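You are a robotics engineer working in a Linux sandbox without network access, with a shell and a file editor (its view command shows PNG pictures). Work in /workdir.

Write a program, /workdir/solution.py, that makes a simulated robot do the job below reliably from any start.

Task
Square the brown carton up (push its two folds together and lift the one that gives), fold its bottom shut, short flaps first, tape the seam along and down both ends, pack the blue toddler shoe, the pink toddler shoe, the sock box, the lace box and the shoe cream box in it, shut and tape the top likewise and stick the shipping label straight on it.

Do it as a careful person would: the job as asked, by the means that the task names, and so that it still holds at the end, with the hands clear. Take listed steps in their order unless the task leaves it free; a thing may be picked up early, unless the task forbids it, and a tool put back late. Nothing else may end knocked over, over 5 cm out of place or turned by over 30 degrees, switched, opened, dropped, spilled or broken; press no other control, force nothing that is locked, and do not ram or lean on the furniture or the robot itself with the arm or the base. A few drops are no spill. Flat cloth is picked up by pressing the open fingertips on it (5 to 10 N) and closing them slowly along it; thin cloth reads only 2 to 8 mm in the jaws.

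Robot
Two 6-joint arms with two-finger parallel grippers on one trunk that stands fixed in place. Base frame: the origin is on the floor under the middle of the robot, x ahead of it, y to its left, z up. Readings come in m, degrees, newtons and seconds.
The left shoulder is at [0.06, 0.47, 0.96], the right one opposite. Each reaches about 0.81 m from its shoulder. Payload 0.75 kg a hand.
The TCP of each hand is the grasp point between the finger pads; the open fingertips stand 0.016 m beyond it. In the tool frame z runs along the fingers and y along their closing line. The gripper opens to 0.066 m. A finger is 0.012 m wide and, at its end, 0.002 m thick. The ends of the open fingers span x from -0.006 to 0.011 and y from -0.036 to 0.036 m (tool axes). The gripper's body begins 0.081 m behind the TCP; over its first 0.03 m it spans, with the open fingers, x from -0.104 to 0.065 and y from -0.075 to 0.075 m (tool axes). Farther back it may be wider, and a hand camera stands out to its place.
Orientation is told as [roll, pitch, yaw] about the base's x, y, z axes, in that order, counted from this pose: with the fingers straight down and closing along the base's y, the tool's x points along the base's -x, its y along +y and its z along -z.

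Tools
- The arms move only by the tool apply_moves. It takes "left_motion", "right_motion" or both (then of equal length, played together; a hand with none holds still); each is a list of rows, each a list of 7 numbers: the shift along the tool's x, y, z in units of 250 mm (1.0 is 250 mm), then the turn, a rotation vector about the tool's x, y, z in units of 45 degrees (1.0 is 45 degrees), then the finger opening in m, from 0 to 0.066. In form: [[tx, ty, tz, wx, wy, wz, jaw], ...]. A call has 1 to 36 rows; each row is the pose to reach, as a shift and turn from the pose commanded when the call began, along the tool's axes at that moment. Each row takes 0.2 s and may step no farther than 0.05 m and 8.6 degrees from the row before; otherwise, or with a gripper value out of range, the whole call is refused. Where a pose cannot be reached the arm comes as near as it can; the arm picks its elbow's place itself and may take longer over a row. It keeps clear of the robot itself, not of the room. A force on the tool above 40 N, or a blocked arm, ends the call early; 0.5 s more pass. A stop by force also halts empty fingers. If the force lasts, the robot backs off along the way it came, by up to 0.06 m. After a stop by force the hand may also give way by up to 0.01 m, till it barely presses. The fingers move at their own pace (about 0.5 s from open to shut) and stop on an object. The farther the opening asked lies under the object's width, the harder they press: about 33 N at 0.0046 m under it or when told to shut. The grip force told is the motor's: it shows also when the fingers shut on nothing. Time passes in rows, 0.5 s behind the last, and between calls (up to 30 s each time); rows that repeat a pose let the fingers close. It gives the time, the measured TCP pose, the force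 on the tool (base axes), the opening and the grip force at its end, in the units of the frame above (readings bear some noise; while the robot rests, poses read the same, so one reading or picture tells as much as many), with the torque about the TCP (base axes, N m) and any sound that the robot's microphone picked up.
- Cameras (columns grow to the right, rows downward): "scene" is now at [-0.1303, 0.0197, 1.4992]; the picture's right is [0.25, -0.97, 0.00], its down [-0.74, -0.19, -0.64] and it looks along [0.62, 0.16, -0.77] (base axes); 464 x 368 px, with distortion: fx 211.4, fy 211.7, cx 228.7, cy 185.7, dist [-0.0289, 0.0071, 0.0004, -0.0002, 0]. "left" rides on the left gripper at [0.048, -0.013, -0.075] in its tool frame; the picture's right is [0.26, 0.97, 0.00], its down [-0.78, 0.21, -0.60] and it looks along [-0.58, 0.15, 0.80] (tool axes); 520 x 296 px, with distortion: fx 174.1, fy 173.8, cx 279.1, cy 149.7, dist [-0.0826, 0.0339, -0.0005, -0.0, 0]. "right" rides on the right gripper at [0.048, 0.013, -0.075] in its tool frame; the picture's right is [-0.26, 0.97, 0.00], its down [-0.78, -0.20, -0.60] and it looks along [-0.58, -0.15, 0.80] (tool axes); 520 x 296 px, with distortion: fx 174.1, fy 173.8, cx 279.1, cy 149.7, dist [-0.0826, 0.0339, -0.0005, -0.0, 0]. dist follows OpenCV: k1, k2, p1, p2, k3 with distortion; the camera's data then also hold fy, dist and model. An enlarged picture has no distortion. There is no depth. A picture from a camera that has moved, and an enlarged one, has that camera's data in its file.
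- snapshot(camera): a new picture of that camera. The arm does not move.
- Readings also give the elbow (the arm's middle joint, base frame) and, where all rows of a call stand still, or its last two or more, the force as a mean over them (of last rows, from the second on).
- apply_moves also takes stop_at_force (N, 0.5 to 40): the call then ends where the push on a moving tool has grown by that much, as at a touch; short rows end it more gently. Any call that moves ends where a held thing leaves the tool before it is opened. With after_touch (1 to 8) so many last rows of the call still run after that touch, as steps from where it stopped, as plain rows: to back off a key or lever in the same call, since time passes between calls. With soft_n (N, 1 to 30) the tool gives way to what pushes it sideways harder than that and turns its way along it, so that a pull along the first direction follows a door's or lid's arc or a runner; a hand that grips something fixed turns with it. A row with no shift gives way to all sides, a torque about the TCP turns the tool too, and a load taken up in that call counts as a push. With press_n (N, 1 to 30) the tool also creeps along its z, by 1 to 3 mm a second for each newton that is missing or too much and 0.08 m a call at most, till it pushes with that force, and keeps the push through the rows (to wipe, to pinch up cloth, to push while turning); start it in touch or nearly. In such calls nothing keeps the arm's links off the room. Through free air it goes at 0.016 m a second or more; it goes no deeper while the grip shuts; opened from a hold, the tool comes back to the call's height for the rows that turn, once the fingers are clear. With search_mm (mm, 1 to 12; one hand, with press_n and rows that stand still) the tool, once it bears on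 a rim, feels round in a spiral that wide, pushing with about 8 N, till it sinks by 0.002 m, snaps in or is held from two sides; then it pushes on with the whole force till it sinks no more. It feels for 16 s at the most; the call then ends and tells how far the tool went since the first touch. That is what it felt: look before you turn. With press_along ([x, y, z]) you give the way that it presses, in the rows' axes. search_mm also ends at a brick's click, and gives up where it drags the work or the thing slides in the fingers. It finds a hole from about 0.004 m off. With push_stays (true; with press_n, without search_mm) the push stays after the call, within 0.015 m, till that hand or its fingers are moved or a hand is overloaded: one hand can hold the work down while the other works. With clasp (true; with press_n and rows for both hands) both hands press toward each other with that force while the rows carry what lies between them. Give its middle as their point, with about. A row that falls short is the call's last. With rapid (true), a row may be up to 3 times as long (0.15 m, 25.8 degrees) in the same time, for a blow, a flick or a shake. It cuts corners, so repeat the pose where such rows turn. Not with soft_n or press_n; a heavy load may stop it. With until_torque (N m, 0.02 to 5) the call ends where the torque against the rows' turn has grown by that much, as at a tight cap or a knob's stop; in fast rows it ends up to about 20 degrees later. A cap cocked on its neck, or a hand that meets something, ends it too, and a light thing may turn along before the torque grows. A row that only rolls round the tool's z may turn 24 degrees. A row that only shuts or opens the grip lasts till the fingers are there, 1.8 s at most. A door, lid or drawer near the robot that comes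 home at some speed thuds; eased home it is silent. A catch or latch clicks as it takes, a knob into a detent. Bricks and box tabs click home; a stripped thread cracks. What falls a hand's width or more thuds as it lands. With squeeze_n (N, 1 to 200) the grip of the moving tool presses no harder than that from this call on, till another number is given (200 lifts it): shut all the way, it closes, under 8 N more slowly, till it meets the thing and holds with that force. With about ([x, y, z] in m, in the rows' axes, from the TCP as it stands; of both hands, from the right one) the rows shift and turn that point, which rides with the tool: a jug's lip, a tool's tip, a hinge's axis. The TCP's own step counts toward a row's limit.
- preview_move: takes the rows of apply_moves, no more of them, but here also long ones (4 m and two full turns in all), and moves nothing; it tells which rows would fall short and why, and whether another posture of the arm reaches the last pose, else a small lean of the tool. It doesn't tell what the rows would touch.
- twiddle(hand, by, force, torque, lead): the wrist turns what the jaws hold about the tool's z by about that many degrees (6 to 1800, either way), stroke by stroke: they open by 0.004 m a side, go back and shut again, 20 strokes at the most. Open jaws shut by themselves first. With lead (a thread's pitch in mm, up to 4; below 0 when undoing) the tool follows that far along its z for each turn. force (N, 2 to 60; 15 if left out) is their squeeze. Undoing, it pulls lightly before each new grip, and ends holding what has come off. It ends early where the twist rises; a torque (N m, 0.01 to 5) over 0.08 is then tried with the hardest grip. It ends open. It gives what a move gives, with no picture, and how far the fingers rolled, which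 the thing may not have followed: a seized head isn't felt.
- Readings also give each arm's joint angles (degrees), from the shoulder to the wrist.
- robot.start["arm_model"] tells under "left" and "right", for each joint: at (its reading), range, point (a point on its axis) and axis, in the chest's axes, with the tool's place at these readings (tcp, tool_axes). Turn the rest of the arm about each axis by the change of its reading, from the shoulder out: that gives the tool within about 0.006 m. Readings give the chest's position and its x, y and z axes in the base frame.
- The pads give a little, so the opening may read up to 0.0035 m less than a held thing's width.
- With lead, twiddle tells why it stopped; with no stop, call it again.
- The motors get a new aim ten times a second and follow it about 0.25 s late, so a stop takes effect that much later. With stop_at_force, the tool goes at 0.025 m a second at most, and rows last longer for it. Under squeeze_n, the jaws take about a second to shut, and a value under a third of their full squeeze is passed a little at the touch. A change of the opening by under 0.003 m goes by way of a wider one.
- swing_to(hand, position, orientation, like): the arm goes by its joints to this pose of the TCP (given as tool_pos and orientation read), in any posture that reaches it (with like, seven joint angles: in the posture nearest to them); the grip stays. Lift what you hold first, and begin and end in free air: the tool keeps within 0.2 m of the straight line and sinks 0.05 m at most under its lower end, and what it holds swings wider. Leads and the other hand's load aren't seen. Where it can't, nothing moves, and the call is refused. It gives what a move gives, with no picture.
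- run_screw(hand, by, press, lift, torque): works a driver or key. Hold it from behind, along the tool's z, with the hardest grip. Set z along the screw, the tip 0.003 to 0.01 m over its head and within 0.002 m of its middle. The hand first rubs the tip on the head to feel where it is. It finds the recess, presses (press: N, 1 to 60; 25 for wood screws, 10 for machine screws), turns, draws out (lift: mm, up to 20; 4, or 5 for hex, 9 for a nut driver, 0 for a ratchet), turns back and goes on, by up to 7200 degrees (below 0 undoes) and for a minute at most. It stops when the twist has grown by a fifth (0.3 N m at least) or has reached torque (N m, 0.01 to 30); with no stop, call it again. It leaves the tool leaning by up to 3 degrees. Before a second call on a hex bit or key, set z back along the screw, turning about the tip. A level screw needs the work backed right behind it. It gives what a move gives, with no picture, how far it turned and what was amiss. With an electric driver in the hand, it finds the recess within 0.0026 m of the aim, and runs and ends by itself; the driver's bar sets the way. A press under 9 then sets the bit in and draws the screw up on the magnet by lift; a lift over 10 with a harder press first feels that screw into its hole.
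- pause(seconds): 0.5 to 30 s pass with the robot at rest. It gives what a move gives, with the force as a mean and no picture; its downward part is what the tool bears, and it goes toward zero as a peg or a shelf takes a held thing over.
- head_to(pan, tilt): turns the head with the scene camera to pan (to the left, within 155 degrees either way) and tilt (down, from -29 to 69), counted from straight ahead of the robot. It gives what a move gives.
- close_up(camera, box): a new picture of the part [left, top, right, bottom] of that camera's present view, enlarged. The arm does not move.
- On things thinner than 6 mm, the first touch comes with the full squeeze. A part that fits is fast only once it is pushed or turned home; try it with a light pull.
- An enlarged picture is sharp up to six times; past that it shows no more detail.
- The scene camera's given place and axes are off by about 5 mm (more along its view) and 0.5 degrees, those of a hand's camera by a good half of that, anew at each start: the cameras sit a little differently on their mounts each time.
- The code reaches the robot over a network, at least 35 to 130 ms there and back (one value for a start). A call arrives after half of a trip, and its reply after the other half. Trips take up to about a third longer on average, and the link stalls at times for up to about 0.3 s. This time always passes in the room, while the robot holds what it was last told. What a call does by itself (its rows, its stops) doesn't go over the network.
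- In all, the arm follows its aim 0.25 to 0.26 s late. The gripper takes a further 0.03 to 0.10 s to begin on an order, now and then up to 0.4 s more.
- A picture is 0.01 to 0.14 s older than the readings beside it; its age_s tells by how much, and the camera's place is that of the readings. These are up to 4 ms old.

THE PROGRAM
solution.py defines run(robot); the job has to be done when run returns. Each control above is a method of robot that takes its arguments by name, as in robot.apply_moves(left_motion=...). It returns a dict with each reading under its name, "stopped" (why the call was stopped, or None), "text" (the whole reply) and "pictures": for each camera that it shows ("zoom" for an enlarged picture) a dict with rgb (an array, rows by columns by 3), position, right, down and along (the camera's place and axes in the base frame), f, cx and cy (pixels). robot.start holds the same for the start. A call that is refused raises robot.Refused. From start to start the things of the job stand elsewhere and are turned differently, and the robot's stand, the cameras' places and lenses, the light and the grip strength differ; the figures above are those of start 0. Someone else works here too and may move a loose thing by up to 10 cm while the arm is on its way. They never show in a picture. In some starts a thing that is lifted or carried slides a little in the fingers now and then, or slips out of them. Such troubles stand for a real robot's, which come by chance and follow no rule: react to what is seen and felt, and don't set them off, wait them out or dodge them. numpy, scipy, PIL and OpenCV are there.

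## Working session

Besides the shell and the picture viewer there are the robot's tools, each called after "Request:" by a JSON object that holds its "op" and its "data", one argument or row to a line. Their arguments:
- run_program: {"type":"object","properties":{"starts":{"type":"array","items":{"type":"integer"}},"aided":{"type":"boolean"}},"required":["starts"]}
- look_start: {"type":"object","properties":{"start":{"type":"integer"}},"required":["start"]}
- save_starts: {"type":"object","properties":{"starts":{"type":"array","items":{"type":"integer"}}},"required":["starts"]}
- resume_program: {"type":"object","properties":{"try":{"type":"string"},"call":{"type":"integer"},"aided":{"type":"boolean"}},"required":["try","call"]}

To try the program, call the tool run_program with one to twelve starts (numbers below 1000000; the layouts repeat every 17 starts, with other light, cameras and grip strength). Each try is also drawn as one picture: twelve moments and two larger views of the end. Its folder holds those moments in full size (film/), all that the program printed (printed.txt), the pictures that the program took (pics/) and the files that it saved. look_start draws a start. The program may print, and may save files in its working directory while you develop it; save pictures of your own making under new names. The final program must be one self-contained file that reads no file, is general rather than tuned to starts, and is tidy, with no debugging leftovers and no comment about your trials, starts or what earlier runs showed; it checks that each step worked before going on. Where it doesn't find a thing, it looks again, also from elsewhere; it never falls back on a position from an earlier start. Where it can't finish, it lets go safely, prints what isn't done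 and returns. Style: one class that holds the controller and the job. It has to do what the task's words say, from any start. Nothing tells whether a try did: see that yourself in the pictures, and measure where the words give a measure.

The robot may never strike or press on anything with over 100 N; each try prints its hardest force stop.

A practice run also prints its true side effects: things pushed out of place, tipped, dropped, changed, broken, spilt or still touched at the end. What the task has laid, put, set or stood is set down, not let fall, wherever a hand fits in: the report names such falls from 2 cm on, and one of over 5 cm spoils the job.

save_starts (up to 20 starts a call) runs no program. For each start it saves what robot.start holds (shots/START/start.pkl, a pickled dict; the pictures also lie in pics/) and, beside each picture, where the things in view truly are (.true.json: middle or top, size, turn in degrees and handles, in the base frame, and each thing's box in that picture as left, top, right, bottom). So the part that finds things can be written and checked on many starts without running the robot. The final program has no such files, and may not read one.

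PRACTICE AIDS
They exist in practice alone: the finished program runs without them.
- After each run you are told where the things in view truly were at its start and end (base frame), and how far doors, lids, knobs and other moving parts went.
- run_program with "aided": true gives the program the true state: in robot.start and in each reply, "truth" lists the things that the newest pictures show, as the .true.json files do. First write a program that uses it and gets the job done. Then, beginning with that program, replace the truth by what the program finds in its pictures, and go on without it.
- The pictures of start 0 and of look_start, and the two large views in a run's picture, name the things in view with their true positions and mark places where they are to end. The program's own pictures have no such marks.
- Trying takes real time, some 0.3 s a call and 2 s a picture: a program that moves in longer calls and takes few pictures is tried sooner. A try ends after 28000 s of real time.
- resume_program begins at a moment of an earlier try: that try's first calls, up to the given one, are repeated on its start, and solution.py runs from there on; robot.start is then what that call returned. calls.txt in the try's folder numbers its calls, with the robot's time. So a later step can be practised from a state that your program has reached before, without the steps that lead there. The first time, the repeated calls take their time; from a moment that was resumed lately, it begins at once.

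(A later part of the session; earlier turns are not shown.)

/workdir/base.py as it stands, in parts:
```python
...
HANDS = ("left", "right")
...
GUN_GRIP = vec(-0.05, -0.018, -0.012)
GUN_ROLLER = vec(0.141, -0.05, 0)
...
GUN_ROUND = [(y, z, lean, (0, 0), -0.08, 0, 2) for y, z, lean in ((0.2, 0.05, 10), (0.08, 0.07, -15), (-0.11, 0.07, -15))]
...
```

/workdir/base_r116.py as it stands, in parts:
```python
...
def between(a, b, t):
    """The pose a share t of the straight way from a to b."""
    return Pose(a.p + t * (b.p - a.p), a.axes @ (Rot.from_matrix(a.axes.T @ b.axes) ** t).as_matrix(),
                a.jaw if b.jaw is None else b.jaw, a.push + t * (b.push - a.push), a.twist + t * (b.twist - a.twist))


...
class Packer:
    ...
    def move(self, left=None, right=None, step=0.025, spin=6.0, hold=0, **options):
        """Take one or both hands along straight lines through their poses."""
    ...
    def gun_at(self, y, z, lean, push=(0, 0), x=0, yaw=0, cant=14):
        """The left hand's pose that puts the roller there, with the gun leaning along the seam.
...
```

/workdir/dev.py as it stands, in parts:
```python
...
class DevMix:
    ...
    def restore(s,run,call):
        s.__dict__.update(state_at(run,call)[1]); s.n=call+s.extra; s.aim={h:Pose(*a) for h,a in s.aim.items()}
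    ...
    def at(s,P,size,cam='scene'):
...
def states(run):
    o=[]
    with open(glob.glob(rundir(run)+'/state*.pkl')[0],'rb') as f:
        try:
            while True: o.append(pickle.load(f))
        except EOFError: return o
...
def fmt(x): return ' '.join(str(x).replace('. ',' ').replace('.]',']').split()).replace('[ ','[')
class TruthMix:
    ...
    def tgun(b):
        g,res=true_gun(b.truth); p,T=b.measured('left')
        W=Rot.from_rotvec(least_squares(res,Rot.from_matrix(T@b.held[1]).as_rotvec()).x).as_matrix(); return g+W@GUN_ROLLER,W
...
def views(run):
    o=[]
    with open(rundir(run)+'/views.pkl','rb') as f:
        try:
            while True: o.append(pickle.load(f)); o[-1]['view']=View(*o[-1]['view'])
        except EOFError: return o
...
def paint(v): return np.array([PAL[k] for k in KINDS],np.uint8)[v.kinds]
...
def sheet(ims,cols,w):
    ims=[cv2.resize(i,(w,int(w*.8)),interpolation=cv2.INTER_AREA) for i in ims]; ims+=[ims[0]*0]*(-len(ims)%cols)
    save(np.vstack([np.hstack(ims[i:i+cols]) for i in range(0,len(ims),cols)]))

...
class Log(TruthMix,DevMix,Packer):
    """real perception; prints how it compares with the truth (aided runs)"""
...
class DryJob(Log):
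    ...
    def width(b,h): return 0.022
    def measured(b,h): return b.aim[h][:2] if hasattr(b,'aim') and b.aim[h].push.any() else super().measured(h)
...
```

```bash
cd /workdir; cat lg; for s in 105 110 106; do echo "#### $s"; grep -v '^ glance' runs/116_start$s/log.txt | cut -c1-230; done
```

```text
#!/bin/bash
# lg RUN[_startS] [lines]
for d in /workdir/runs/$( [[ $1 == *_* ]] && echo $1 || printf '%03d*' $1); do echo $(basename $d); sed '/roller/s/ box\[.* L e/ e/' $d/log.txt | cut -c1-450 | tail -${2:-60}; done
#### 105
== 0 @0
== 1 @160
[164] OFF flat carton [319 349] 7 true [334 341] 5
[166] OFF blue shoe [496 -199] 5 true [499 -211] 2
[168] OFF pink shoe [489 -287] 7 true [491 -300] 4
[173] OFF lace box [554 -45] 7 true [560 -55] 6
 to [537 -406] 6
[176] pick blue shoe [496 -199] 5 2 (0, 90, 0)
[194] OFF flat carton [319 349] 7 true [334 341] 5
[196] OFF blue shoe [537 -404] 7 true [537 -418] 4
[198] OFF pink shoe [490 -288] 6 true [491 -300] 4
[202] OFF lace box [554 -45] 7 true [560 -55] 6
 to [589 -152] 71
[205] pick lace box [554 -45] 7 10 (0, 60, 0)
[213] FAIL ['make_room:910', 'put_aside:894', 'pick:263', 'pick:834']
[215] fail box[352 131 804] 5 tilt90 rack2 l0 f0 b0 L e[0 0 0] F[-0 -0 1] w0 R e[1 6 0] F[-3 -3 2] w0
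Could not make room on the bench: the lace box is not in the fingers
[223] OFF flat carton [320 349] 7 true [334 341] 5
[225] OFF blue shoe [537 -404] 7 true [537 -418] 4
[227] OFF pink shoe [490 -287] 6 true [491 -300] 4
[231] OFF lace box [627 -8] -170 true [635 -19] 9
== 2 @233
 tube [329 350] 6 -93
[238] OFF flat carton [321 349] 7 true [334 341] 5
[240] OFF blue shoe [537 -404] 7 true [537 -418] 4
[242] OFF pink shoe [490 -287] 6 true [491 -300] 4
[246] OFF lace box [627 -8] -171 true [635 -19] 9
[255] floor [-0.003 -0 ] seen [0 0 0] L e[-3 2 -0] F[-1 -1 4] w44 R e[-4 0 3] F[-8 -8 15] w45
[257] taken box[350 134 804] 5 tilt90 rack2 l0 f0 b0 L e[-4 -4 1] F[-4 9 2] w44 R e[2 0 -0] F[1 -13 4] w44
[263] floor [-0.004 -0 ] seen [-0.002 0.004 0 ] box[338 134 804] -2 tilt90 rack2 l0 f0 b0 L e[-4 0 -1] F[-4 0 11] w44 R e[1 -1 3] F[-5 -11 13] w44
STOP 264 stopped in row 8 (left hand): the force on the tool passed its limit at 40 N (the readings
[264] FAIL ['square_up:1024', 'open_folds:1005', 'take_folds:996', 'move_folds:984', 'move:570']
[265] fail box[324 145 805] -0 tilt90 rack2 l0 f0 b0 L e[0 0 0] F[-1 -1 -0] w44 R e[0 0 0] F[0 -1 -1] w44
Could not square the carton up: stopped in row 8 (left hand): the force on the tool passed its limit at 40 N (the readings are from after the stop); the commanded pose is now the measured one
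 tube [317 369] 3 -92
[278] OFF flat carton [310 368] 3 true [323 360] 1
[280] OFF blue shoe [537 -404] 7 true [537 -418] 4
[282] OFF pink shoe [490 -288] 6 true [491 -300] 4
[286] OFF lace box [627 -8] -171 true [635 -19] 9
[295] floor [-0.004 -0.001] seen [0.001 -0.001 0 ] box[325 149 804] 1 tilt90 rack2 l0 f0 b0 L e[-5 0 -1] F[-9 7 26] w45 R e[-2 -1 2] F[-7 -13 18] w45
STOP 296 stopped in row 5 (left hand): the force on the tool passed its limit at 43 N (the readings
[296] FAIL ['square_up:1024', 'open_folds:1002', 'take_folds:996', 'move_folds:984', 'move:570']
[297] fail L e[0 0 0] F[-10 11 20] w44 R e[0 0 0] F[-0 2 -1] w44
Could not square the carton up: stopped in row 5 (left hand): the force on the tool passed its limit at 43 N (the readings are from after the stop); the commanded pose is now the measured one
STOP 299 stopped in row 1 (left hand): the force on the tool passed its limit at 43 N (the readings
 tube [317 368] 3 -93
[310] OFF flat carton [310 368] 2 true [323 360] 1
[312] OFF blue shoe [537 -404] 7 true [537 -418] 4
[314] OFF pink shoe [490 -288] 6 true [491 -300] 4
[318] OFF lace box [627 -8] -171 true [635 -19] 9
[327] floor [-0.003 -0.001] seen [0.002 -0.001 0 ] L e[1 -1 -0] F[-3 2 10] w44 R e[-4 -1 2] F[-6 -12 14] w45
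STOP 328 stopped in row 7 (left hand): the force on the tool passed its limit at 45 N (the readings
[328] FAIL ['square_up:1024', 'open_folds:1002', 'take_folds:996', 'move_folds:984', 'move:570']
[329] fail box[320 162 804] -1 tilt90 rack2 l0 f0 b0 L e[0 0 0] F[-2 1 1] w46 R e[0 0 0] F[2 2 -1] w44
Could not square the carton up: stopped in row 7 (left hand): the force on the tool passed its limit at 45 N (the readings are from after the stop); the commanded pose is now the measured one
 tube [318 382] 1 -93
[342] OFF flat carton [312 381] 1 true [325 373] -1
[344] OFF blue shoe [537 -404] 7 true [537 -418] 4
[346] OFF pink shoe [490 -288] 6 true [491 -300] 4
[350] OFF lace box [627 -8] -171 true [635 -19] 9
[359] floor [-0.004 -0.003] seen [-0 -0 0] L e[-5 -0 -1] F[-11 5 25] w43 R e[-2 -1 1] F[-6 -12 17] w44
STOP 360 stopped in row 5 (right hand): the force on the tool passed its limit at 40 N (the reading
[360] FAIL ['square_up:1024', 'open_folds:1002', 'take_folds:996', 'move_folds:984', 'move:570']
[361] fail L e[0 0 0] F[-3 1 6] w43 R e[0 0 0] F[1 1 -1] w44
Could not square the carton up: stopped in row 5 (right hand): the force on the tool passed its limit at 40 N (the readings are from after the stop); the commanded pose is now the measured one
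ERR RuntimeError('step 2') []
#### 110
== 0 @0
== 1 @161
 to [464 -355] -16
[176] pick lace box [344 -98] -67 0 (0, 70, 0)
 to [584 -362] -94
[205] pick shoe cream box [447 -75] 42 0 (0, 70, 0)
== 2 @233
 tube [496 394] -10 -84
[256] floor [0.002 0.005] seen [-0.001 -0 0 ] box[455 185 804] -10 tilt90 rack2 l0 r-0 L e[-2 1 5] F[-7 0 18] w43 R e[-1 0 8] F[-8 -20 22] w45
[258] taken box[455 185 804] -9 tilt90 rack2 l0 r-0 f0 L e[-3 -2 0] F[-1 13 4] w44 R e[3 -1 0] F[-2 -18 7] w44
[264] floor [0.001 0.004] seen [-0.004 -0.001 0 ] box[326 184 804] -1 tilt90 rack2 l0 r-0 L e[-1 -0 4] F[-8 4 26] w43 R e[1 -1 7] F[-8 -15 20] w45
[266] taken box[327 183 804] -1 tilt90 rack2 l0 r-0 f0 L e[-2 -1 1] F[-3 15 3] w45 R e[2 -1 1] F[-2 -18 8] w44
[268] pushed box[329 183 815] 0 tilt90 rack10 l0 r-0 f0 L e[-2 -3 1] F[-4 30 2] w45 R e[6 -1 -1] F[3 -28 -1] w44
[270] opened box[328 204 862] -0 tilt90 rack46 l0 r-0 f0 L e[-1 -4 1] F[-2 6 -1] w44 R e[2 3 8] F[1 -8 2] w44
STOP 271 stopped in row 5 (left hand): the force on the tool passed its limit at 40 N (the readings
[271] FAIL ['square_up:1031', 'move_folds:984', 'move:570']
[272] fail box[350 165 812] 3 tilt90 rack7 l0 r-0 f0 b0 L e[0 0 0] F[2 -1 0] w44 R e[0 0 0] F[-4 -4 -0] w44
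Could not square the carton up: stopped in row 5 (left hand): the force on the tool passed its limit at 40 N (the readings are from after the stop); the commanded pose is now the measured one
 tube [345 376] 2 -78
STOP 288 stopped in row 9 (left hand): the force on the tool passed its limit at 40 N (the readings
[288] FAIL ['square_up:1031', 'move_folds:984', 'move:570']
[289] fail box[353 93 812] 1 tilt90 rack8 l0 r-0 b0 L e[0 0 0] F[1 -8 4] w46 R e[0 0 0] F[-4 -4 -0] w44
Could not square the carton up: stopped in row 9 (left hand): the force on the tool passed its limit at 40 N (the readings are from after the stop); the commanded pose is now the measured one
 tube [354 303] -0 -77
[306] moved box[365 3 815] -4 tilt90 rack9 l0 r-0 b0 L e[-6 -11 1] F[-4 2 2] w44 R e[-9 12 1] F[4 2 -2] w44
[308] racked box[366 2 815] -4 tilt90 rack9 l0 f0 b0 L e[-9 -10 -1] F[3 0 -4] w44 R e[-15 13 4] F[-4 -6 -0] w44
[312] squared L e[-1 -0 -1] F[-1 -1 -2] w44 R e[-1 0 0] F[0 -0 -3] w44
 tube [387 211] -5 -77
[313] FAIL ['square_up:1040']
[314] fail L e[-1 -0 -1] F[-1 -1 -2] w44 R e[-1 0 0] F[0 -0 -3] w44
Could not square the carton up: the carton is not square
 tube [387 211] -5 -77
[329] moved box[366 -8 815] -4 tilt90 rack10 l0 r-0 b0 L e[-6 -14 1] F[2 -3 -0] w44 R e[-12 12 -0] F[-4 -2 1] w44
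[331] racked box[366 -8 815] -4 tilt90 rack10 l0 f0 b0 L e[-7 -9 -2] F[2 1 -3] w44 R e[-18 12 0] F[-4 -6 0] w44
[335] squared L e[1 2 -1] F[-1 -1 -2] w44 R e[-2 1 -2] F[0 0 -3] w44
 tube [387 201] -5 -77
[336] FAIL ['square_up:1040']
[337] fail L e[1 2 -1] F[-1 -1 -2] w44 R e[-2 1 -2] F[0 0 -3] w44
Could not square the carton up: the carton is not square
ERR RuntimeError('step 2') []
#### 106
== 0 @0
== 1 @163
 to [318 -410] -94
[178] pick shoe cream box [238 -378] 21 13 (180, 70, -10)
 to [286 -275] 88
[208] pick sock box [262 -184] -108 13 (0, 70, -10)
 to [564 -194] -72
[248] pick blue shoe [420 -83] -147 8 (0, 100, 0)
== 2 @278
 tube [422 383] -23 -85
!! 299 right hand row 2 (row 2: the arm would meet the robot's body; short by 0.007 m and 0.0 degrees)
!! 300 right hand row 1 (row 1: the arm would meet the robot's body; short by 0.014 m and 1.0 degrees)
[300] FAIL ['square_up:1024', 'open_folds:1002', 'take_folds:993', 'move_folds:984', 'move:570']
[302] fail box[336 190 804] -23 tilt90 rack2 l0 L e[-3 -0 -2] F[-1 -0 1] w44 R e[0 0 0] F[-1 -3 2] w44
Could not square the carton up: the right hand falls short in row 1 (row 1: the arm would meet the robot's body; short by 0.014 m and 1.0 degrees)
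!! 305 right hand row 4 (row 4: the arm can't take that pose from this posture; short by 0.021 m and 3.0 degrees)
 tube [422 383] -23 -85
!! 331 right hand row 1 (row 1: the arm would meet the robot's body; short by 0.003 m and 0.0 degrees)
!! 332 right hand row 1 (row 1: the arm would meet the robot's body; short by 0.009 m and 1.0 degrees)
!! 333 right hand row 1 (row 1: the arm would meet the robot's body; short by 0.015 m and 1.0 degrees)
[333] FAIL ['square_up:1024', 'open_folds:1002', 'take_folds:993', 'move_folds:984', 'move:570']
[334] fail L e[-1 1 -1] F[0 -0 2] w44 R e[0 0 0] F[1 -3 3] w44
Could not square the carton up: the right hand falls short in row 1 (row 1: the arm would meet the robot's body; short by 0.015 m and 1.0 degrees)
 tube [422 384] -23 -85
!! 359 right hand row 5 (row 5: the arm would meet the robot's body; short by 0.008 m and 0.0 degrees)
!! 362 right hand row 7 (row 7: the arm would meet the robot's body; short by 0.004 m and 0.0 degrees)
!! 363 right hand row 1 (row 1: the arm would meet the robot's body; short by 0.004 m and 0.0 degrees)
!! 364 right hand row 1 (row 1: the arm would meet the robot's body; short by 0.004 m and 0.0 degrees)
[365] floor [0 -0.001] seen [-0.001 0.001 0 ] L e[-1 0 3] F[-2 -1 16] w43 R e[0 0 0] F[-2 -11 13] w43
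!! 366 right hand row 1 (row 1: the arm would meet the robot's body; short by 0.007 m and 1.0 degrees)
STOP 367 stopped in row 3 (right hand): the force on the tool passed its limit at 40 N (the reading
[367] FAIL ['square_up:1024', 'open_folds:1002', 'take_folds:996', 'move_folds:984', 'move:570']
[368] fail L e[0 0 0] F[-1 -0 -0] w44 R e[0 0 0] F[0 1 -1] w44
Could not square the carton up: stopped in row 3 (right hand): the force on the tool passed its limit at 40 N (the readings are from after the stop); the commanded pose is now the measured one
!! 370 right hand row 1 (row 1: the arm would meet the robot's body; short by 0.018 m and 0.0 degrees)
 tube [422 384] -23 -85
!! 394 right hand row 5 (row 5: the arm would meet the robot's body; short by 0.005 m and 0.0 degrees)
[398] floor [0.001 -0.001] seen [-0 0.001 0 ] L e[-2 -0 4] F[-7 -1 17] w42 R e[6 -2 2] F[-0 -15 18] w44
STOP 399 stopped in row 5 (right hand): the force on the tool passed its limit at 40 N (the reading
[399] FAIL ['square_up:1024', 'open_folds:1002', 'take_folds:996', 'move_folds:984', 'move:570']
[400] fail L e[0 0 0] F[-0 -1 1] w44 R e[0 0 0] F[-0 -4 4] w44
Could not square the carton up: stopped in row 5 (right hand): the force on the tool passed its limit at 40 N (the readings are from after the stop); the commanded pose is now the measured one
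ERR RuntimeError('step 2') []
```

```bash
cd /workdir && for s in 108 109; do echo "#### $s"; sed -n '/== 5/,$p' runs/116_start$s/log.txt | cut -c1-330; done; echo "### 102"; sed -n '/== 8/,$p' runs/116_start102/log.txt | cut -c1-230
```

```text
#### 108
berr[6 0]-1 berr[7 2]-1 == 5 @344
berr[7 2]-1 [1 2 2 3] [358] rolled box[347 96 939] -41 tilt0 rack88 l98 r108 f55 b-0 L e[3 1 2] F[-4 -4 18] w64 R e[-1 -0 -5] F[0 2 5] w0
[360] FAIL ['seal:1382', 'shut:1198', 'fold_all_flaps:1179', 'find_box:279', 'find_box:775']
[361] fail box[348 95 939] -41 tilt0 rack88 l98 r86 f55 b-0 L e[4 1 2] F[-3 -3 17] w64 R e[-3 4 -3] F[-0 0 -3] w0
Could not shut and tape its bottom: the carton does not stand as it should
berr[7 -2]-1 [36 2 1 26] [381] rolled box[332 102 939] -27 tilt0 rack89 l90 r110 f90 b0 L e[7 4 8] F[-5 -2 24] w63 R e[2 -2 -7] F[-0 2 5] w0
berr[5 -2]-1 [388] level box[332 102 939] -27 tilt0 rack89 l90 r90 f90 b34 L e[6 4 8] F[-6 -0 26] w63 R e[4 1 -4] F[5 -6 1] w0
[390] long box[333 102 939] -27 tilt0 rack89 l90 r90 f90 b90 L e[7 4 8] F[-3 -2 24] w63 R e[-5 3 5] F[1 6 20] w0
[393] FAIL ['seal:1382', 'shut:1198', 'fold_all_flaps:1185', 'find_box:279', 'find_box:775']
[394] fail box[333 102 939] -27 tilt0 rack89 l90 r90 f53 b90 L e[1 0 -3] F[-0 -0 -3] w66 R e[-4 2 6] F[0 4 20] w0
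Could not shut and tape its bottom: the carton does not stand as it should
[403] FAIL ['seal:1382', 'shut:1191', 'find_box:279', 'find_box:775']
[404] fail box[328 104 939] -27 tilt0 rack89 l88 f53 b52 L e[-0 -0 -1] F[1 0 3] w66 R e[1 1 -1] F[-1 -1 -3] w30
Could not shut and tape its bottom: the carton does not stand as it should
[413] FAIL ['seal:1382', 'shut:1191', 'find_box:279', 'find_box:775']
[414] fail L e[-0 0 0] F[1 0 2] w66 R e[1 1 -1] F[0 1 1] w60
Could not shut and tape its bottom: the carton does not stand as it should
ERR RuntimeError('step 5') []
#### 109
berr[1 4]+0 berr[-1 3]-0 == 5 @332
berr[-1 4]-0 [-2 -2 2 4] [346] rolled box[353 87 939] -45 tilt0 rack90 l98 r116 f56 b-1 L e[3 3 3] F[-4 -4 18] w64 R e[1 -1 -5] F[-1 2 4] w0
berr[0 4]+0 [353] level box[349 92 939] -47 tilt0 rack92 l98 r89 f57 b30 L e[2 3 3] F[-5 -2 20] w64 R e[7 1 -2] F[8 4 3] w0
[355] long box[349 92 939] -47 tilt0 rack92 l98 r90 f57 b90 L e[3 3 3] F[-2 -2 18] w64 R e[-5 1 12] F[-2 4 22] w0
berr[-0 5]-1 [363] level box[353 87 939] -47 tilt0 rack92 l90 r90 f39 b90 L e[0 -0 -2] F[-7 0 0] w0 R e[-0 2 11] F[-0 -1 22] w0
[365] long box[350 91 939] -47 tilt0 rack92 l90 r90 f90 b90 L e[5 1 9] F[0 0 23] w0 R e[-2 2 11] F[-1 2 22] w0
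[368] held box[350 90 939] -47 tilt0 rack92 l90 r90 f89 b90 L e[0 -0 2] F[1 -0 -2] w0 R e[0 -0 14] F[-0 2 23] w66
 glance [-7 0] 1 [0.74 0.09]
 glance [-1 2] 1 [0.78 0.06]
STOP 397 stopped in row 19 (left hand): the held thing left the tool; the commanded pose is now the
[397] FAIL ['seal:1384', 'lay_strip:1353', 'roll:1303', 'move:570']
[398] fail box[350 90 939] -47 tilt0 rack92 l90 r90 f86 b86 L e[0 0 0] F[-0 -1 1] w0 R e[0 0 0] F[-0 0 4] w66
Could not shut and tape its bottom: stopped in row 19 (left hand): the held thing left the tool; the commanded pose is now the measured one
berr[-1 5]-1 [71 56 85 51] [414] level box[349 91 939] -46 tilt0 rack91 l88 r88 f52 b54 L e[1 1 -2] F[-4 -1 -0] w0 R e[-17 -7 -7] F[1 -8 -1] w0
[416] long box[350 92 939] -46 tilt0 rack90 l90 r90 f90 b90 L e[4 1 9] F[0 0 22] w0 R e[-5 1 11] F[-2 3 21] w0
[419] held box[350 92 939] -46 tilt0 rack90 l90 r90 f89 b90 L e[-1 -1 2] F[-0 -1 -2] w0 R e[2 2 13] F[0 -2 20] w66
[443] FAIL ['seal:1383', 'fetch_gun:1280', 'slide_gun:1265', 'find:259', 'find:734', 'outlooks:728', 'swing:546', 'play:585', 'send:596', 'call:14', 'call:491', 'call:67']
[444] fail L e[-1 -1 5] F[-0 1 -3] w66 R e[2 2 14] F[-1 -1 20] w66
Could not shut and tape its bottom: row 1 steps farther than a row can; nothing moved
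berr[-0 6]-1 [71 56 89 55] [458] level box[349 93 939] -45 tilt0 rack90 l88 r88 f53 b53 L e[2 2 1] F[-3 -0 -1] w0 R e[-16 -8 -7] F[1 -6 1] w0
[460] long box[350 92 939] -45 tilt0 rack90 l90 r90 f90 b90 L e[5 2 9] F[0 1 22] w0 R e[-6 -2 12] F[-2 6 22] w0
[463] held box[350 92 939] -45 tilt0 rack90 l90 r90 f88 b90 L e[1 1 1] F[-1 -0 -3] w0 R e[1 -2 13] F[0 3 22] w66
[487] FAIL ['seal:1383', 'fetch_gun:1280', 'slide_gun:1265', 'find:259', 'find:734', 'outlooks:728', 'swing:546', 'play:585', 'send:596', 'call:14', 'call:491', 'call:67']
[488] fail L e[-3 1 7] F[-1 -0 -3] w66 R e[1 -3 14] F[0 1 21] w66
Could not shut and tape its bottom: row 1 steps farther than a row can; nothing moved
berr[-0 6]-1 [71 56 89 53] [502] level box[349 93 939] -45 tilt0 rack90 l88 r88 f52 b53 L e[2 3 1] F[-3 -1 0] w0 R e[-20 -7 -3] F[-0 -2 2] w0
[504] long box[350 92 939] -45 tilt0 rack90 l90 r90 f90 b90 L e[4 2 9] F[1 0 22] w0 R e[-7 2 12] F[-1 4 20] w0
[507] held box[350 93 939] -45 tilt0 rack90 l90 r90 f88 b90 L e[2 -0 1] F[0 -0 -2] w0 R e[-1 -0 13] F[-1 2 21] w66
[531] FAIL ['seal:1383', 'fetch_gun:1280', 'slide_gun:1265', 'find:259', 'find:734', 'outlooks:728', 'swing:546', 'play:585', 'send:596', 'call:14', 'call:491', 'call:67']
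[532] fail L e[-3 -1 4] F[-0 0 -1] w66 R e[-1 -1 13] F[-1 0 21] w66
Could not shut and tape its bottom: row 1 steps farther than a row can; nothing moved
ERR RuntimeError('step 5') []
### 102
== 8 @546
[550] OFF pink shoe [523 -235] -170 true [539 -123] 9
[556] pick blue shoe [530 -235] 7 12 (0, 90, 0)
 glance [-5 -2] 3 [0.55 0.11]
berr[1 -2]-0 [573] in -0.001 box[354 22 855] -30 tilt0 rack90 r-0 f0 b1 L e[-2 1 -1] F[1 -0 -0] w0 R e[-1 2 -1] F[1 -0 1] w51
goods blue[48 -39 -66] t1
== 9 @578
[604] OFF pink shoe [206 -182] 138 true [539 -123] 9
 to [521 -231] 3
[611] pick pink shoe [206 -182] 138 61 (0, 60, 0)
 glance [24 -27] 6 [0.35 0.12]
[646] OFF pink shoe [206 -182] 142 true [539 -123] 9
 glance [25 -16] 9 [0.29 0.15]
[654] FAIL ['pack:922', 'put_aside:894', 'pick:263', 'pick:834']
[655] fail box[352 21 855] -30 tilt0 rack90 r-0 f0 b1 L e[4 1 -4] F[-1 -0 0] w0 R e[-2 -1 -1] F[-1 0 1] w0
Could not pack the pink shoe: the pink shoe is not in the fingers
[687] OFF pink shoe [206 -184] 139 true [539 -123] 9
 to [519 -237] 2
[694] pick pink shoe [206 -184] 139 58 (0, 60, 0)
 glance [25 -26] 5 [0.31 0.14]
[729] OFF pink shoe [206 -185] 142 true [539 -123] 9
 glance [24 -15] 10 [0.29 0.15]
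[737] FAIL ['pack:922', 'put_aside:894', 'pick:263', 'pick:834']
[738] fail L e[2 -1 -4] F[-1 -0 -0] w30 R e[-0 -2 -3] F[-1 -1 1] w0
Could not pack the pink shoe: the pink shoe is not in the fingers
[770] OFF pink shoe [205 -183] 141 true [539 -123] 9
 to [521 -231] 3
[777] pick pink shoe [205 -183] 141 55 (0, 60, 0)
 glance [25 -20] 10 [0.29 0.16]
[812] OFF pink shoe [207 -183] 139 true [539 -123] 9
 glance [25 -26] 4 [0.3 0.14]
[820] FAIL ['pack:922', 'put_aside:894', 'pick:263', 'pick:834']
[821] fail L e[1 -0 -2] F[-0 0 -1] w60 R e[-2 -1 0] F[-1 -1 2] w0
Could not pack the pink shoe: the pink shoe is not in the fingers
[853] OFF pink shoe [204 -185] 143 true [539 -123] 9
 to [521 -231] 3
[860] pick pink shoe [204 -185] 143 53 (0, 60, 0)
 glance [28 -14] 7 [0.27 0.15]
[895] OFF pink shoe [206 -183] 139 true [539 -123] 9
 glance [25 -26] 4 [0.32 0.14]
[903] FAIL ['pack:922', 'put_aside:894', 'pick:263', 'pick:834']
[904] fail L e[-0 1 0] F[-0 1 0] w66 R e[-3 -3 -0] F[-1 -1 1] w0
Could not pack the pink shoe: the pink shoe is not in the fingers
ERR RuntimeError('step 9') []
```

```bash
cd /workdir && sed -n '/def on_folds/,/def stand_up/p' base_ctx11.py | cut -c1-170; for d in runs/115*; do echo $d $(sed -n '/== 2/,/== 3/p' $d/log.txt | grep -c "Could not"); done | tr '\n' ' '; for s in 113 117 102 108 109; do echo; echo $s;  sed -n '/== 2/,/== 3/p' runs/116_start$s/log.txt | grep -E "floor|taken|pushed|opened|moved" | sed 's/box.*rack/r/; s/ l0.* L / L /; s/seen \[[^]]*\]//; s/ w4.//g'; done
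```

```text
    def on_folds(self, fold, angle, force=0, out=0, up=0):
        """The fingertips on both folds, with the short walls raised by an angle; past square the left fold is lifted."""
        (c, s), tilt, pitch = cs(angle), turn(X, max(0, angle - 93) / 2), min(80, 128 - angle)
        left = tilt @ (0, 0.264 + out, self.floor["left"] + 0.01 * cs(pitch)[0])
        right = tilt @ (0, -0.169 * c - out, self.floor["right"] + 0.0015 + 0.162 * s)
        edge = vec(np.clip(0.3 - within(fold, 0, -0.427, 0)[0], 0, 0.028), -0.258, up)
        return {"left": tip(within(fold, *edge + left), fold.axes @ tilt @ aimed(-90, pitch), 0.044,
                            force * fold.axes @ (0, -0.85, -0.17)),
                "right": tip(within(fold, *edge + right), fold.axes @ aimed(90, 60), 0.044,
                             force * fold.axes @ unit(left - right + 0.03 * max(0, 1 - angle / 30) * Z))}

    def square_up(self):
        """Push the folds together, lift the right one and go well past square, since the board springs back."""
        def go(*way, **options):
            self.move(**together([self.on_folds(*w) for w in way]), **options)
            self.note("folds")

        self.park(*HANDS)
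        goal, start = self.racking_place(), 0
        with suppress(RuntimeError):
            start = 90 + self.find_tube()[1]
        if start < 10:
            self.make_room()
            start = 0
        fold = self.places["flat carton"]
        self.swing(**self.on_folds(fold, start, 0, 0.014, 0.12))
        self.move(**self.on_folds(fold, start, 0, 0.014, 0.03))
        self.settle(*HANDS)
        if not start:
            seen = follow(self.look(within(fold, 0, -0.21, 0), 0.7), FLAT, fold)
            demand(close(seen, fold, 0.025, 8), "the carton has been moved")
            self.move(**self.on_folds(fold, 0, 0, 0.014, -0.006), step=0.005, hold=2)
            self.floor = {h: self.tip_of(h)[2] - TABLE for h in HANDS}
            self.note(f"floor {np.round(list(self.floor.values()), 4)} seen {np.round(seen.p - fold.p, 3)}")
        go((fold, start, 0, 0.014, 0.008), (fold, start, 0, 0.008), (fold, start), step=0.006)
        go((fold, start, 5), step=0.006)
        if not start:
            lay, fold = fold, self.opening_place()
            go(*[(partway(lay, fold, t), 0, 9) for t in np.linspace(0, 1, 5)], step=0.01)
            self.places["flat carton"] = fold
        opening = ((0, 0, 14), (0, 5, 24), (0, 13, 30), (0, 22, 26), (0.1, 32, 16), (0.2, 42, 9))
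        go((fold, start, 7), *[(partway(fold, goal, t), a, force) for t, a, force in opening if a >= start], step=0.006)
        angle = max(start, 42)
        go(*[(partway(fold, goal, t), angle, 7) for t in (0.4, 0.7, 1)], step=0.012)
        self.places["flat carton"] = goal
        go(*[(goal, a, 6) for a in np.linspace(angle, 93, 4)], step=0.012)
        go(*[(goal, a, 6) for a in (102, 111, 120)], step=0.012)
        go((goal, 130, 6), (goal, 137, 7), step=0.012)
        self.call("pause", seconds=15)
        go((goal, 125, 2), (goal, 110, 1), (goal, 93), step=0.012)
        go((goal, 85, 0, 0.004), (goal, 85, 0, 0.04, 0.03), (goal, 80, 0, 0.07, 0.2), step=0.015)
        demand(self.find_tube()[1] > -13, "the carton is not square")

    def stand_up(self):
runs/115_start102 4 runs/115_start103 0 runs/115_start104 0 runs/115_start106 4 runs/115_start107 4 runs/115_start109 0 runs/115_start111 1 runs/115_start112 0 runs/115_start114 0 runs/115_start115 0 runs/115_start116 0 runs/115_start118 0 
113
[260] floor [-0 0.003]  r2 L e[-2 1 3] F[-7 6 30] R e[-1 -0 6] F[-13 -13 19]
[262] taken r2 L e[-3 -6 1] F[-1 9 0] R e[6 -3 1] F[-1 -17 8]
[268] floor [0 0.004]  r2 L e[2 -1 3] F[-4 1 18] R e[-1 1 7] F[-7 -15 17]
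[270] taken r2 L e[-1 -3 1] F[4 10 3] R e[-6 4 0] F[-2 -11 2]
[272] pushed r9 L e[-1 -3 0] F[2 27 2] R e[-13 4 -5] F[1 -27 -1]
[274] opened r45 L e[-2 -3 1] F[1 7 -1] R e[-9 5 3] F[-3 -11 2]
[276] moved r43 L e[-1 0 -0] F[-3 10 8] R e[-6 6 0] F[4 1 -1]

117
[293] floor [-0.001 0.001]  r2 L e[-4 2 2] F[-12 -0 13] R e[-3 -0 4] F[-6 -11 14]
[295] taken r2 L e[0 -0 0] F[2 13 6] R e[1 0 1] F[-0 -16 5]
[301] floor [-0.001 0.001]  r2 L e[-1 -0 2] F[-7 4 22] R e[-0 -0 4] F[-6 -7 11]
[303] taken r2 L e[1 -1 -0] F[-4 15 6] R e[2 -0 2] F[-1 -15 4]
[305] pushed r11 L e[1 -2 -0] F[-4 28 6] R e[5 1 3] F[1 -28 -0]
[307] opened r45 L e[2 -4 0] F[-1 8 -2] R e[2 2 6] F[1 -8 0]
[309] moved r44 L e[-1 -0 -1] F[-3 9 1] R e[-3 5 3] F[3 -3 2]

102
[358] floor [-0.003 0.001]  r2 L e[-4 -0 0] F[-8 -2 17] R e[3 -1 5] F[-2 -5 11]
[360] taken r2 L e[2 5 1] F[3 14 1] R e[-3 4 2] F[6 -10 5]
[366] floor [-0.003 -0.001]  r2 L e[-1 -0 0] F[-6 -1 14] R e[1 1 2] F[-2 -3 4]
[368] taken r2 L e[-0 3 1] F[-2 13 4] R e[-3 4 2] F[-1 -16 4]
[370] pushed r8 L e[-0 0 0] F[-0 28 2] R e[1 1 -3] F[2 -27 -1]
[372] opened r47 L e[-1 -2 1] F[0 7 -2] R e[-6 6 10] F[-3 -12 2]
[374] moved r44 L e[-2 3 -2] F[-3 9 0] R e[-3 7 4] F[3 -2 1]

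108
[256] floor [-0.001 -0 ]  r2 L e[-3 1 2] F[-11 8 37] R e[-0 -1 3] F[-11 -11 15]
[258] taken r2 L e[0 -3 5] F[-2 12 6] R e[-4 4 7] F[-0 -11 1]
[264] floor [-0 0.001]  r2 L e[-4 0 3] F[-4 2 17] R e[2 0 4] F[-4 -3 6]
[266] taken r2 L e[-2 -2 1] F[0 10 -3] R e[-0 4 6] F[-2 -13 2]
[298] floor [-0.001 0 ]  r2 L e[-3 0 2] F[-9 5 28] R e[-2 2 3] F[-11 -11 17]
[300] taken r2 L e[1 -6 1] F[-1 10 1] R e[6 -3 1] F[-2 -17 5]
[306] floor [-0 0.001]  r2 L e[0 -0 3] F[-4 3 18] R e[1 0 4] F[-6 -12 14]
[308] taken r2 L e[-3 -2 0] F[1 13 2] R e[-3 3 0] F[-1 -16 5]
[310] pushed r9 L e[-4 -2 0] F[1 31 1] R e[-3 3 -3] F[1 -28 -1]
[312] opened r46 L e[-5 -5 0] F[-0 7 -3] R e[-4 6 5] F[-4 -12 4]
[314] moved r43 L e[-1 1 -1] F[-4 10 6] R e[-3 6 0] F[4 -2 0]

109
[286] floor [-0 0.004]  r2 L e[-1 0 3] F[-7 4 24] R e[-2 2 7] F[-13 -9 17]
[288] taken r2 L e[0 -2 0] F[-2 12 5] R e[4 -4 1] F[-5 -18 6]
[294] floor [0 0.003]  r2 L e[-1 1 3] F[-6 3 22] R e[2 -0 6] F[-8 -12 17]
[296] taken r2 L e[4 -1 1] F[1 14 3] R e[3 -3 1] F[-1 -18 7]
[298] pushed r8 L e[4 -0 1] F[-3 31 5] R e[-1 -2 -5] F[2 -32 -1]
[300] opened r45 L e[5 -1 1] F[-1 9 -1] R e[-1 2 8] F[-2 -8 0]
[302] moved r44 L e[1 4 0] F[-4 10 3] R e[-4 6 2] F[4 -3 1]
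```

```bash
cd /workdir && export OMP_NUM_THREADS=1 && python - <<'E'
from dev import *
ims=[]
V=[v for v in views('116_start108') if v['who']=='find_box' and v['n'] in (360,403)]
for v in V: ims+=[v['view'].rgb,paint(v['view'])]
V=views('116_start109')
print([(v['n'],v['who']) for v in V if 385<v['n']<445])
ims+=[v['view'].rgb for v in V if 420<v['n']<445 and v['who']=='find'][:2]
sheet(ims,3,500)
E
ls runs/116_start109/film; grep -n "^ *39[3-9] " runs/116_start109/calls.txt | cut -c1-200
```

```text
[(386, 'find'), (387, 'find'), (393, 'approach'), (409, 'find_box'), (422, 'find'), (423, 'find'), (426, 'find'), (427, 'find'), (428, 'find'), (429, 'find'), (430, 'find'), (431, 'find'), (432, 'find'), (433, 'find'), (434, 'find'), (435, 'find'), (439, 'find'), (441, 'find')]
00_0s.png
01_34s.png
02_66s.png
03_112s.png
04_169s.png
05_243s.png
06_309s.png
07_452s.png
08_599s.png
09_782s.png
10_869s.png
11_980s.png
393:393 752.9 s close_up
394:394 754.8 s apply_moves
395:395 755.8 s apply_moves
396:396 761.4 s apply_moves
397:397 765.7 s apply_moves
398:398 765.8 s close_up
399:399 766.9 s apply_moves
```

View /workdir/pics/a.png

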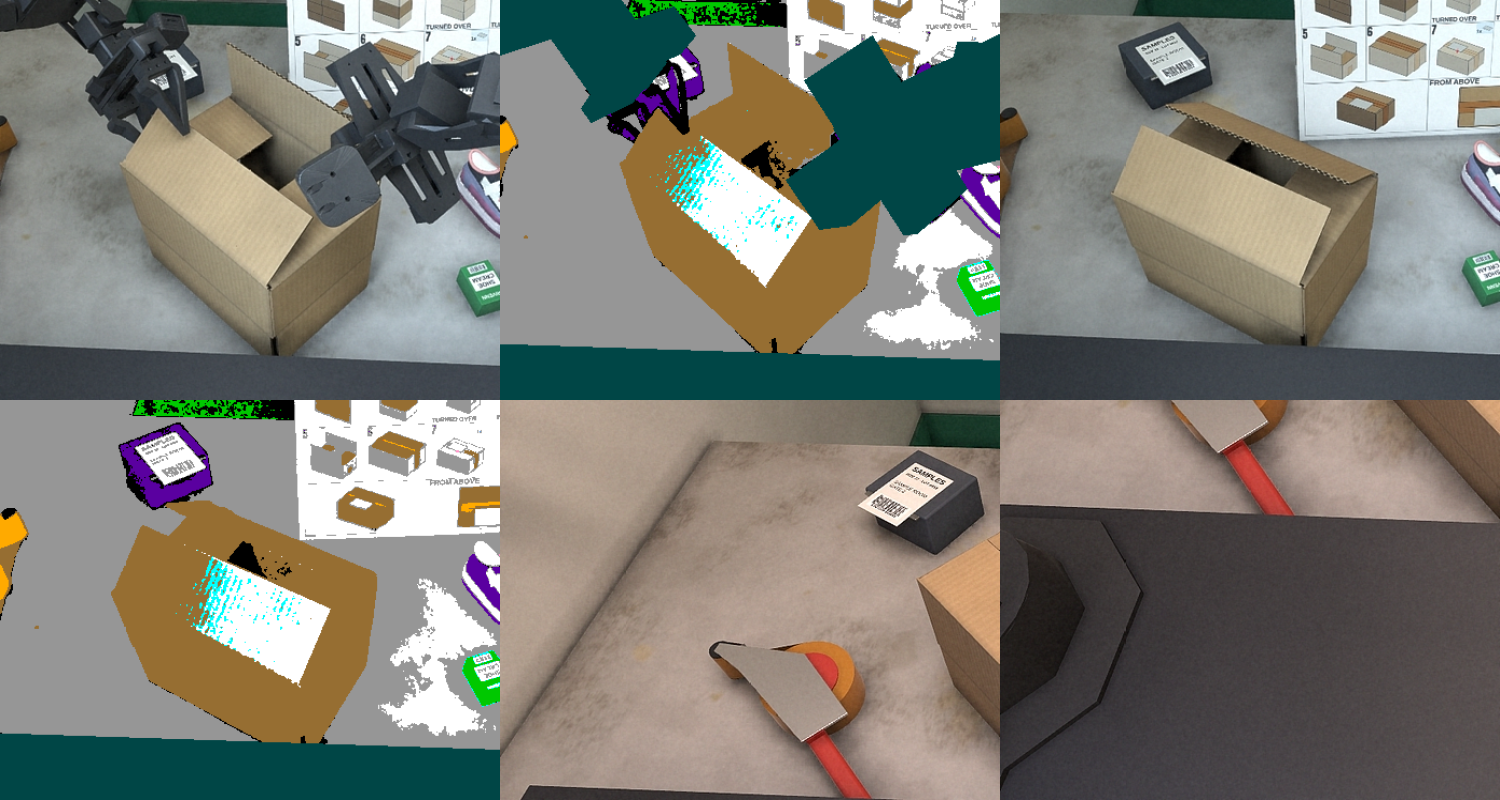

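View /workdir/runs/116_start109/film.png

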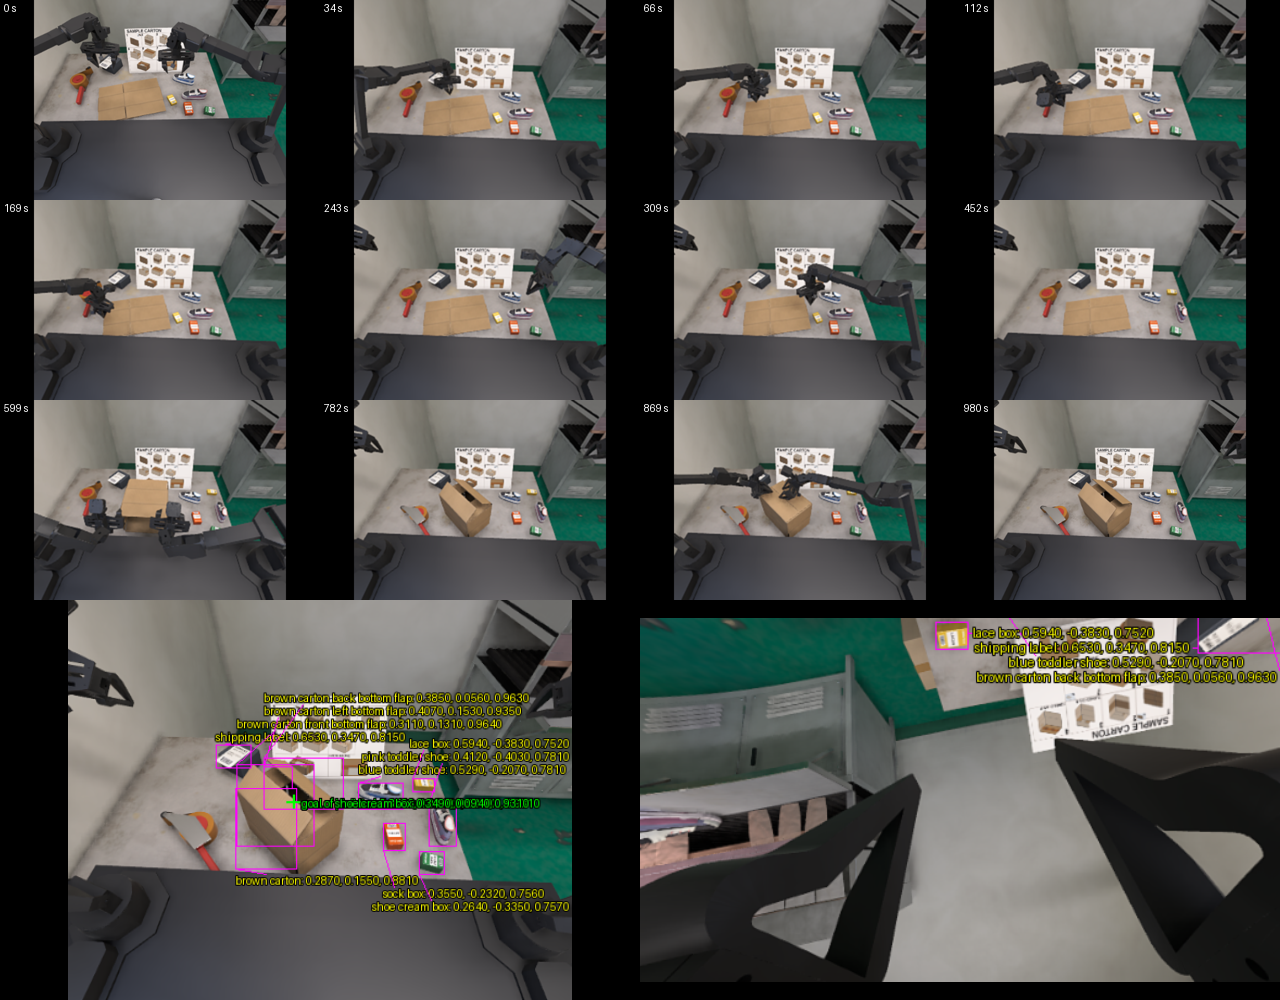

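```bash
cd /workdir && export OMP_NUM_THREADS=1 && python - <<'E'
from dev import *
S=states('116_start109')
for n,d,r in S:
    if 394<=n<=398: print(n,r['time_s'],r['left_tool_pos'],r['left_wrist_force'],r['left_wrist_torque'],r['left_gripper_width'],r['left_finger_force'],r.get('heard'),r.get('stopped'), d['truth'].get('red tape gun',{}).get('centre'))
for n,d,r in S:
    if 439<=n<=443: print(n,r['left_tool_pos'],r['left_joint angles'],d['astray'],np.round(d['sent']['left'][0],3))
# free-air force after descending in take_folds
for d in sorted(glob.glob('runs/116*')):
    d=os.path.basename(d); S={n:r for n,_,r in states(d)}
    o=[]
    for v in views(d):
        if v['who']=='take_folds': o.append([S[v['n']-2][h+'_wrist_force'][2] for h in HANDS])
    print(d,fmt(np.round(o).ravel()))
E
grep -l "left the tool" runs/*/log.txt runs/*/printed.txt; cat runs/116_start109/log.txt | grep -c . ; ls runs/116_start109
```

```text
394 754.8 [0.4417, 0.495, 0.7548] [-1.7, 0.1, 2.8] [-0.03, 0.08, 0.0] 0.0538 0.2 None None [0.48, 0.518, 0.769]
395 755.8 [0.4422, 0.4964, 0.7548] [-1.5, -0.7, 3.8] [0.22, -0.08, 0.18] 0.0221 32.1 None None [0.482, 0.516, 0.769]
396 761.4 [0.4077, 0.4502, 0.9836] [0.1, 0.5, -6.5] [-0.16, -0.04, -0.04] 0.0218 31.9 None None [0.418, 0.479, 0.943]
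397 765.7 [0.444, 0.2983, 1.1799] [-0.7, -0.4, 0.7] [0.04, 0.02, 0.08] 0.0 25.4 None stopped in row 19 (left hand): the held thing left the tool; the commanded pose is now the measured one None
398 765.7 [0.444, 0.2983, 1.1799] [-0.7, -0.4, 0.7] [0.04, 0.02, 0.08] 0.0 25.4 None stopped in row 19 (left hand): the held thing left the tool; the commanded pose is now the measured one None
439 [0.3008, 0.4396, 1.0555] [3.3, -8.4, 0.0, 103.0, 4.9, 106.5, 3.8] set() [0.3   0.439 1.057]
440 [0.3008, 0.4396, 1.0555] [3.3, -8.4, 0.0, 103.0, 4.9, 106.5, 3.8] set() [0.3   0.439 1.057]
441 [0.3008, 0.4396, 1.0555] [3.3, -8.4, 0.0, 103.0, 4.9, 106.5, 3.8] set() [0.3   0.439 1.057]
442 [0.3182, 0.3915, 1.2457] [14.2, -34.1, 0.0, 93.2, 3.7, 79.9, 0.5] set() [0.316 0.39  1.255]
443 [0.3185, 0.3917, 1.2468] [14.5, -34.1, 0.0, 93.1, 3.2, 79.7, 0.5] set() [0.316 0.39  1.255]
443 [0.3185, 0.3917, 1.2468] [14.5, -34.1, 0.0, 93.1, 3.2, 79.7, 0.5] set() [0.316 0.39  1.255]
116_start102 [1 2 -3 -3]
116_start105 [1 2 -2 -3 1 2 2 1 1 3]
116_start106 [2 3 2 2 1 2 1 2]
116_start108 [2 2 -3 -3 2 2 -2 -3]
116_start109 [2 3 -3 -4]
116_start110 [2 3 -2 -4]
116_start113 [2 2 -3 -4]
116_start117 [2 2 -2 -4]
runs/086_start14/log.txt
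runs/115_start106/log.txt
runs/116_start109/log.txt
runs/062_start14/printed.txt
runs/086_start14/printed.txt
58
calls.txt
film
film.png
log.txt
pics
printed.txt
solution.py
state2.pkl
views.pkl
```

```bash
cd /workdir && grep -h "left the tool" runs/086_start14/log.txt runs/115_start106/log.txt runs/062_start14/printed.txt | cut -c1-120; cat > solution.py <<'E'
import sys
sys.path.insert(0,'/workdir')
from dev import *
@guarded
def run(robot):
    b=Log(robot); b.restore('116_start109',396)
    a,g=b.aim['left'],b.gun_at(*GUN_ROUND[0])
    for t in np.linspace(0,1,9):
        b.move(between(a,g,t)); b.at(b.aim['left'].p-0.08*Z,0.5); P,W=b.tgun(); p,T=b.measured('left')
        print(fmt(f"{t} w{b.width('left')} grip{(T.T@(P+W@(GUN_GRIP-GUN_ROLLER)-p)*1000).round()} roller{(T.T@(P-p)*1000).round()} {P}"))
E
```

```text
STOP 327 stopped in row 9 (left hand): the held thing left the tool; the commanded pose is now the 
ERR RuntimeError('stopped in row 9 (left hand): the held thing left the tool; the commanded pose is now the measured one
STOP 355 stopped in row 9 (right hand): the held thing left the tool; the commanded pose is now the
Could not square the carton up: stopped in row 9 (right hand): the held thing left the tool; the commanded pose is now t
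STOP 271 stopped in row 26 (right hand): the held thing left the tool; the commanded pose is now th
```

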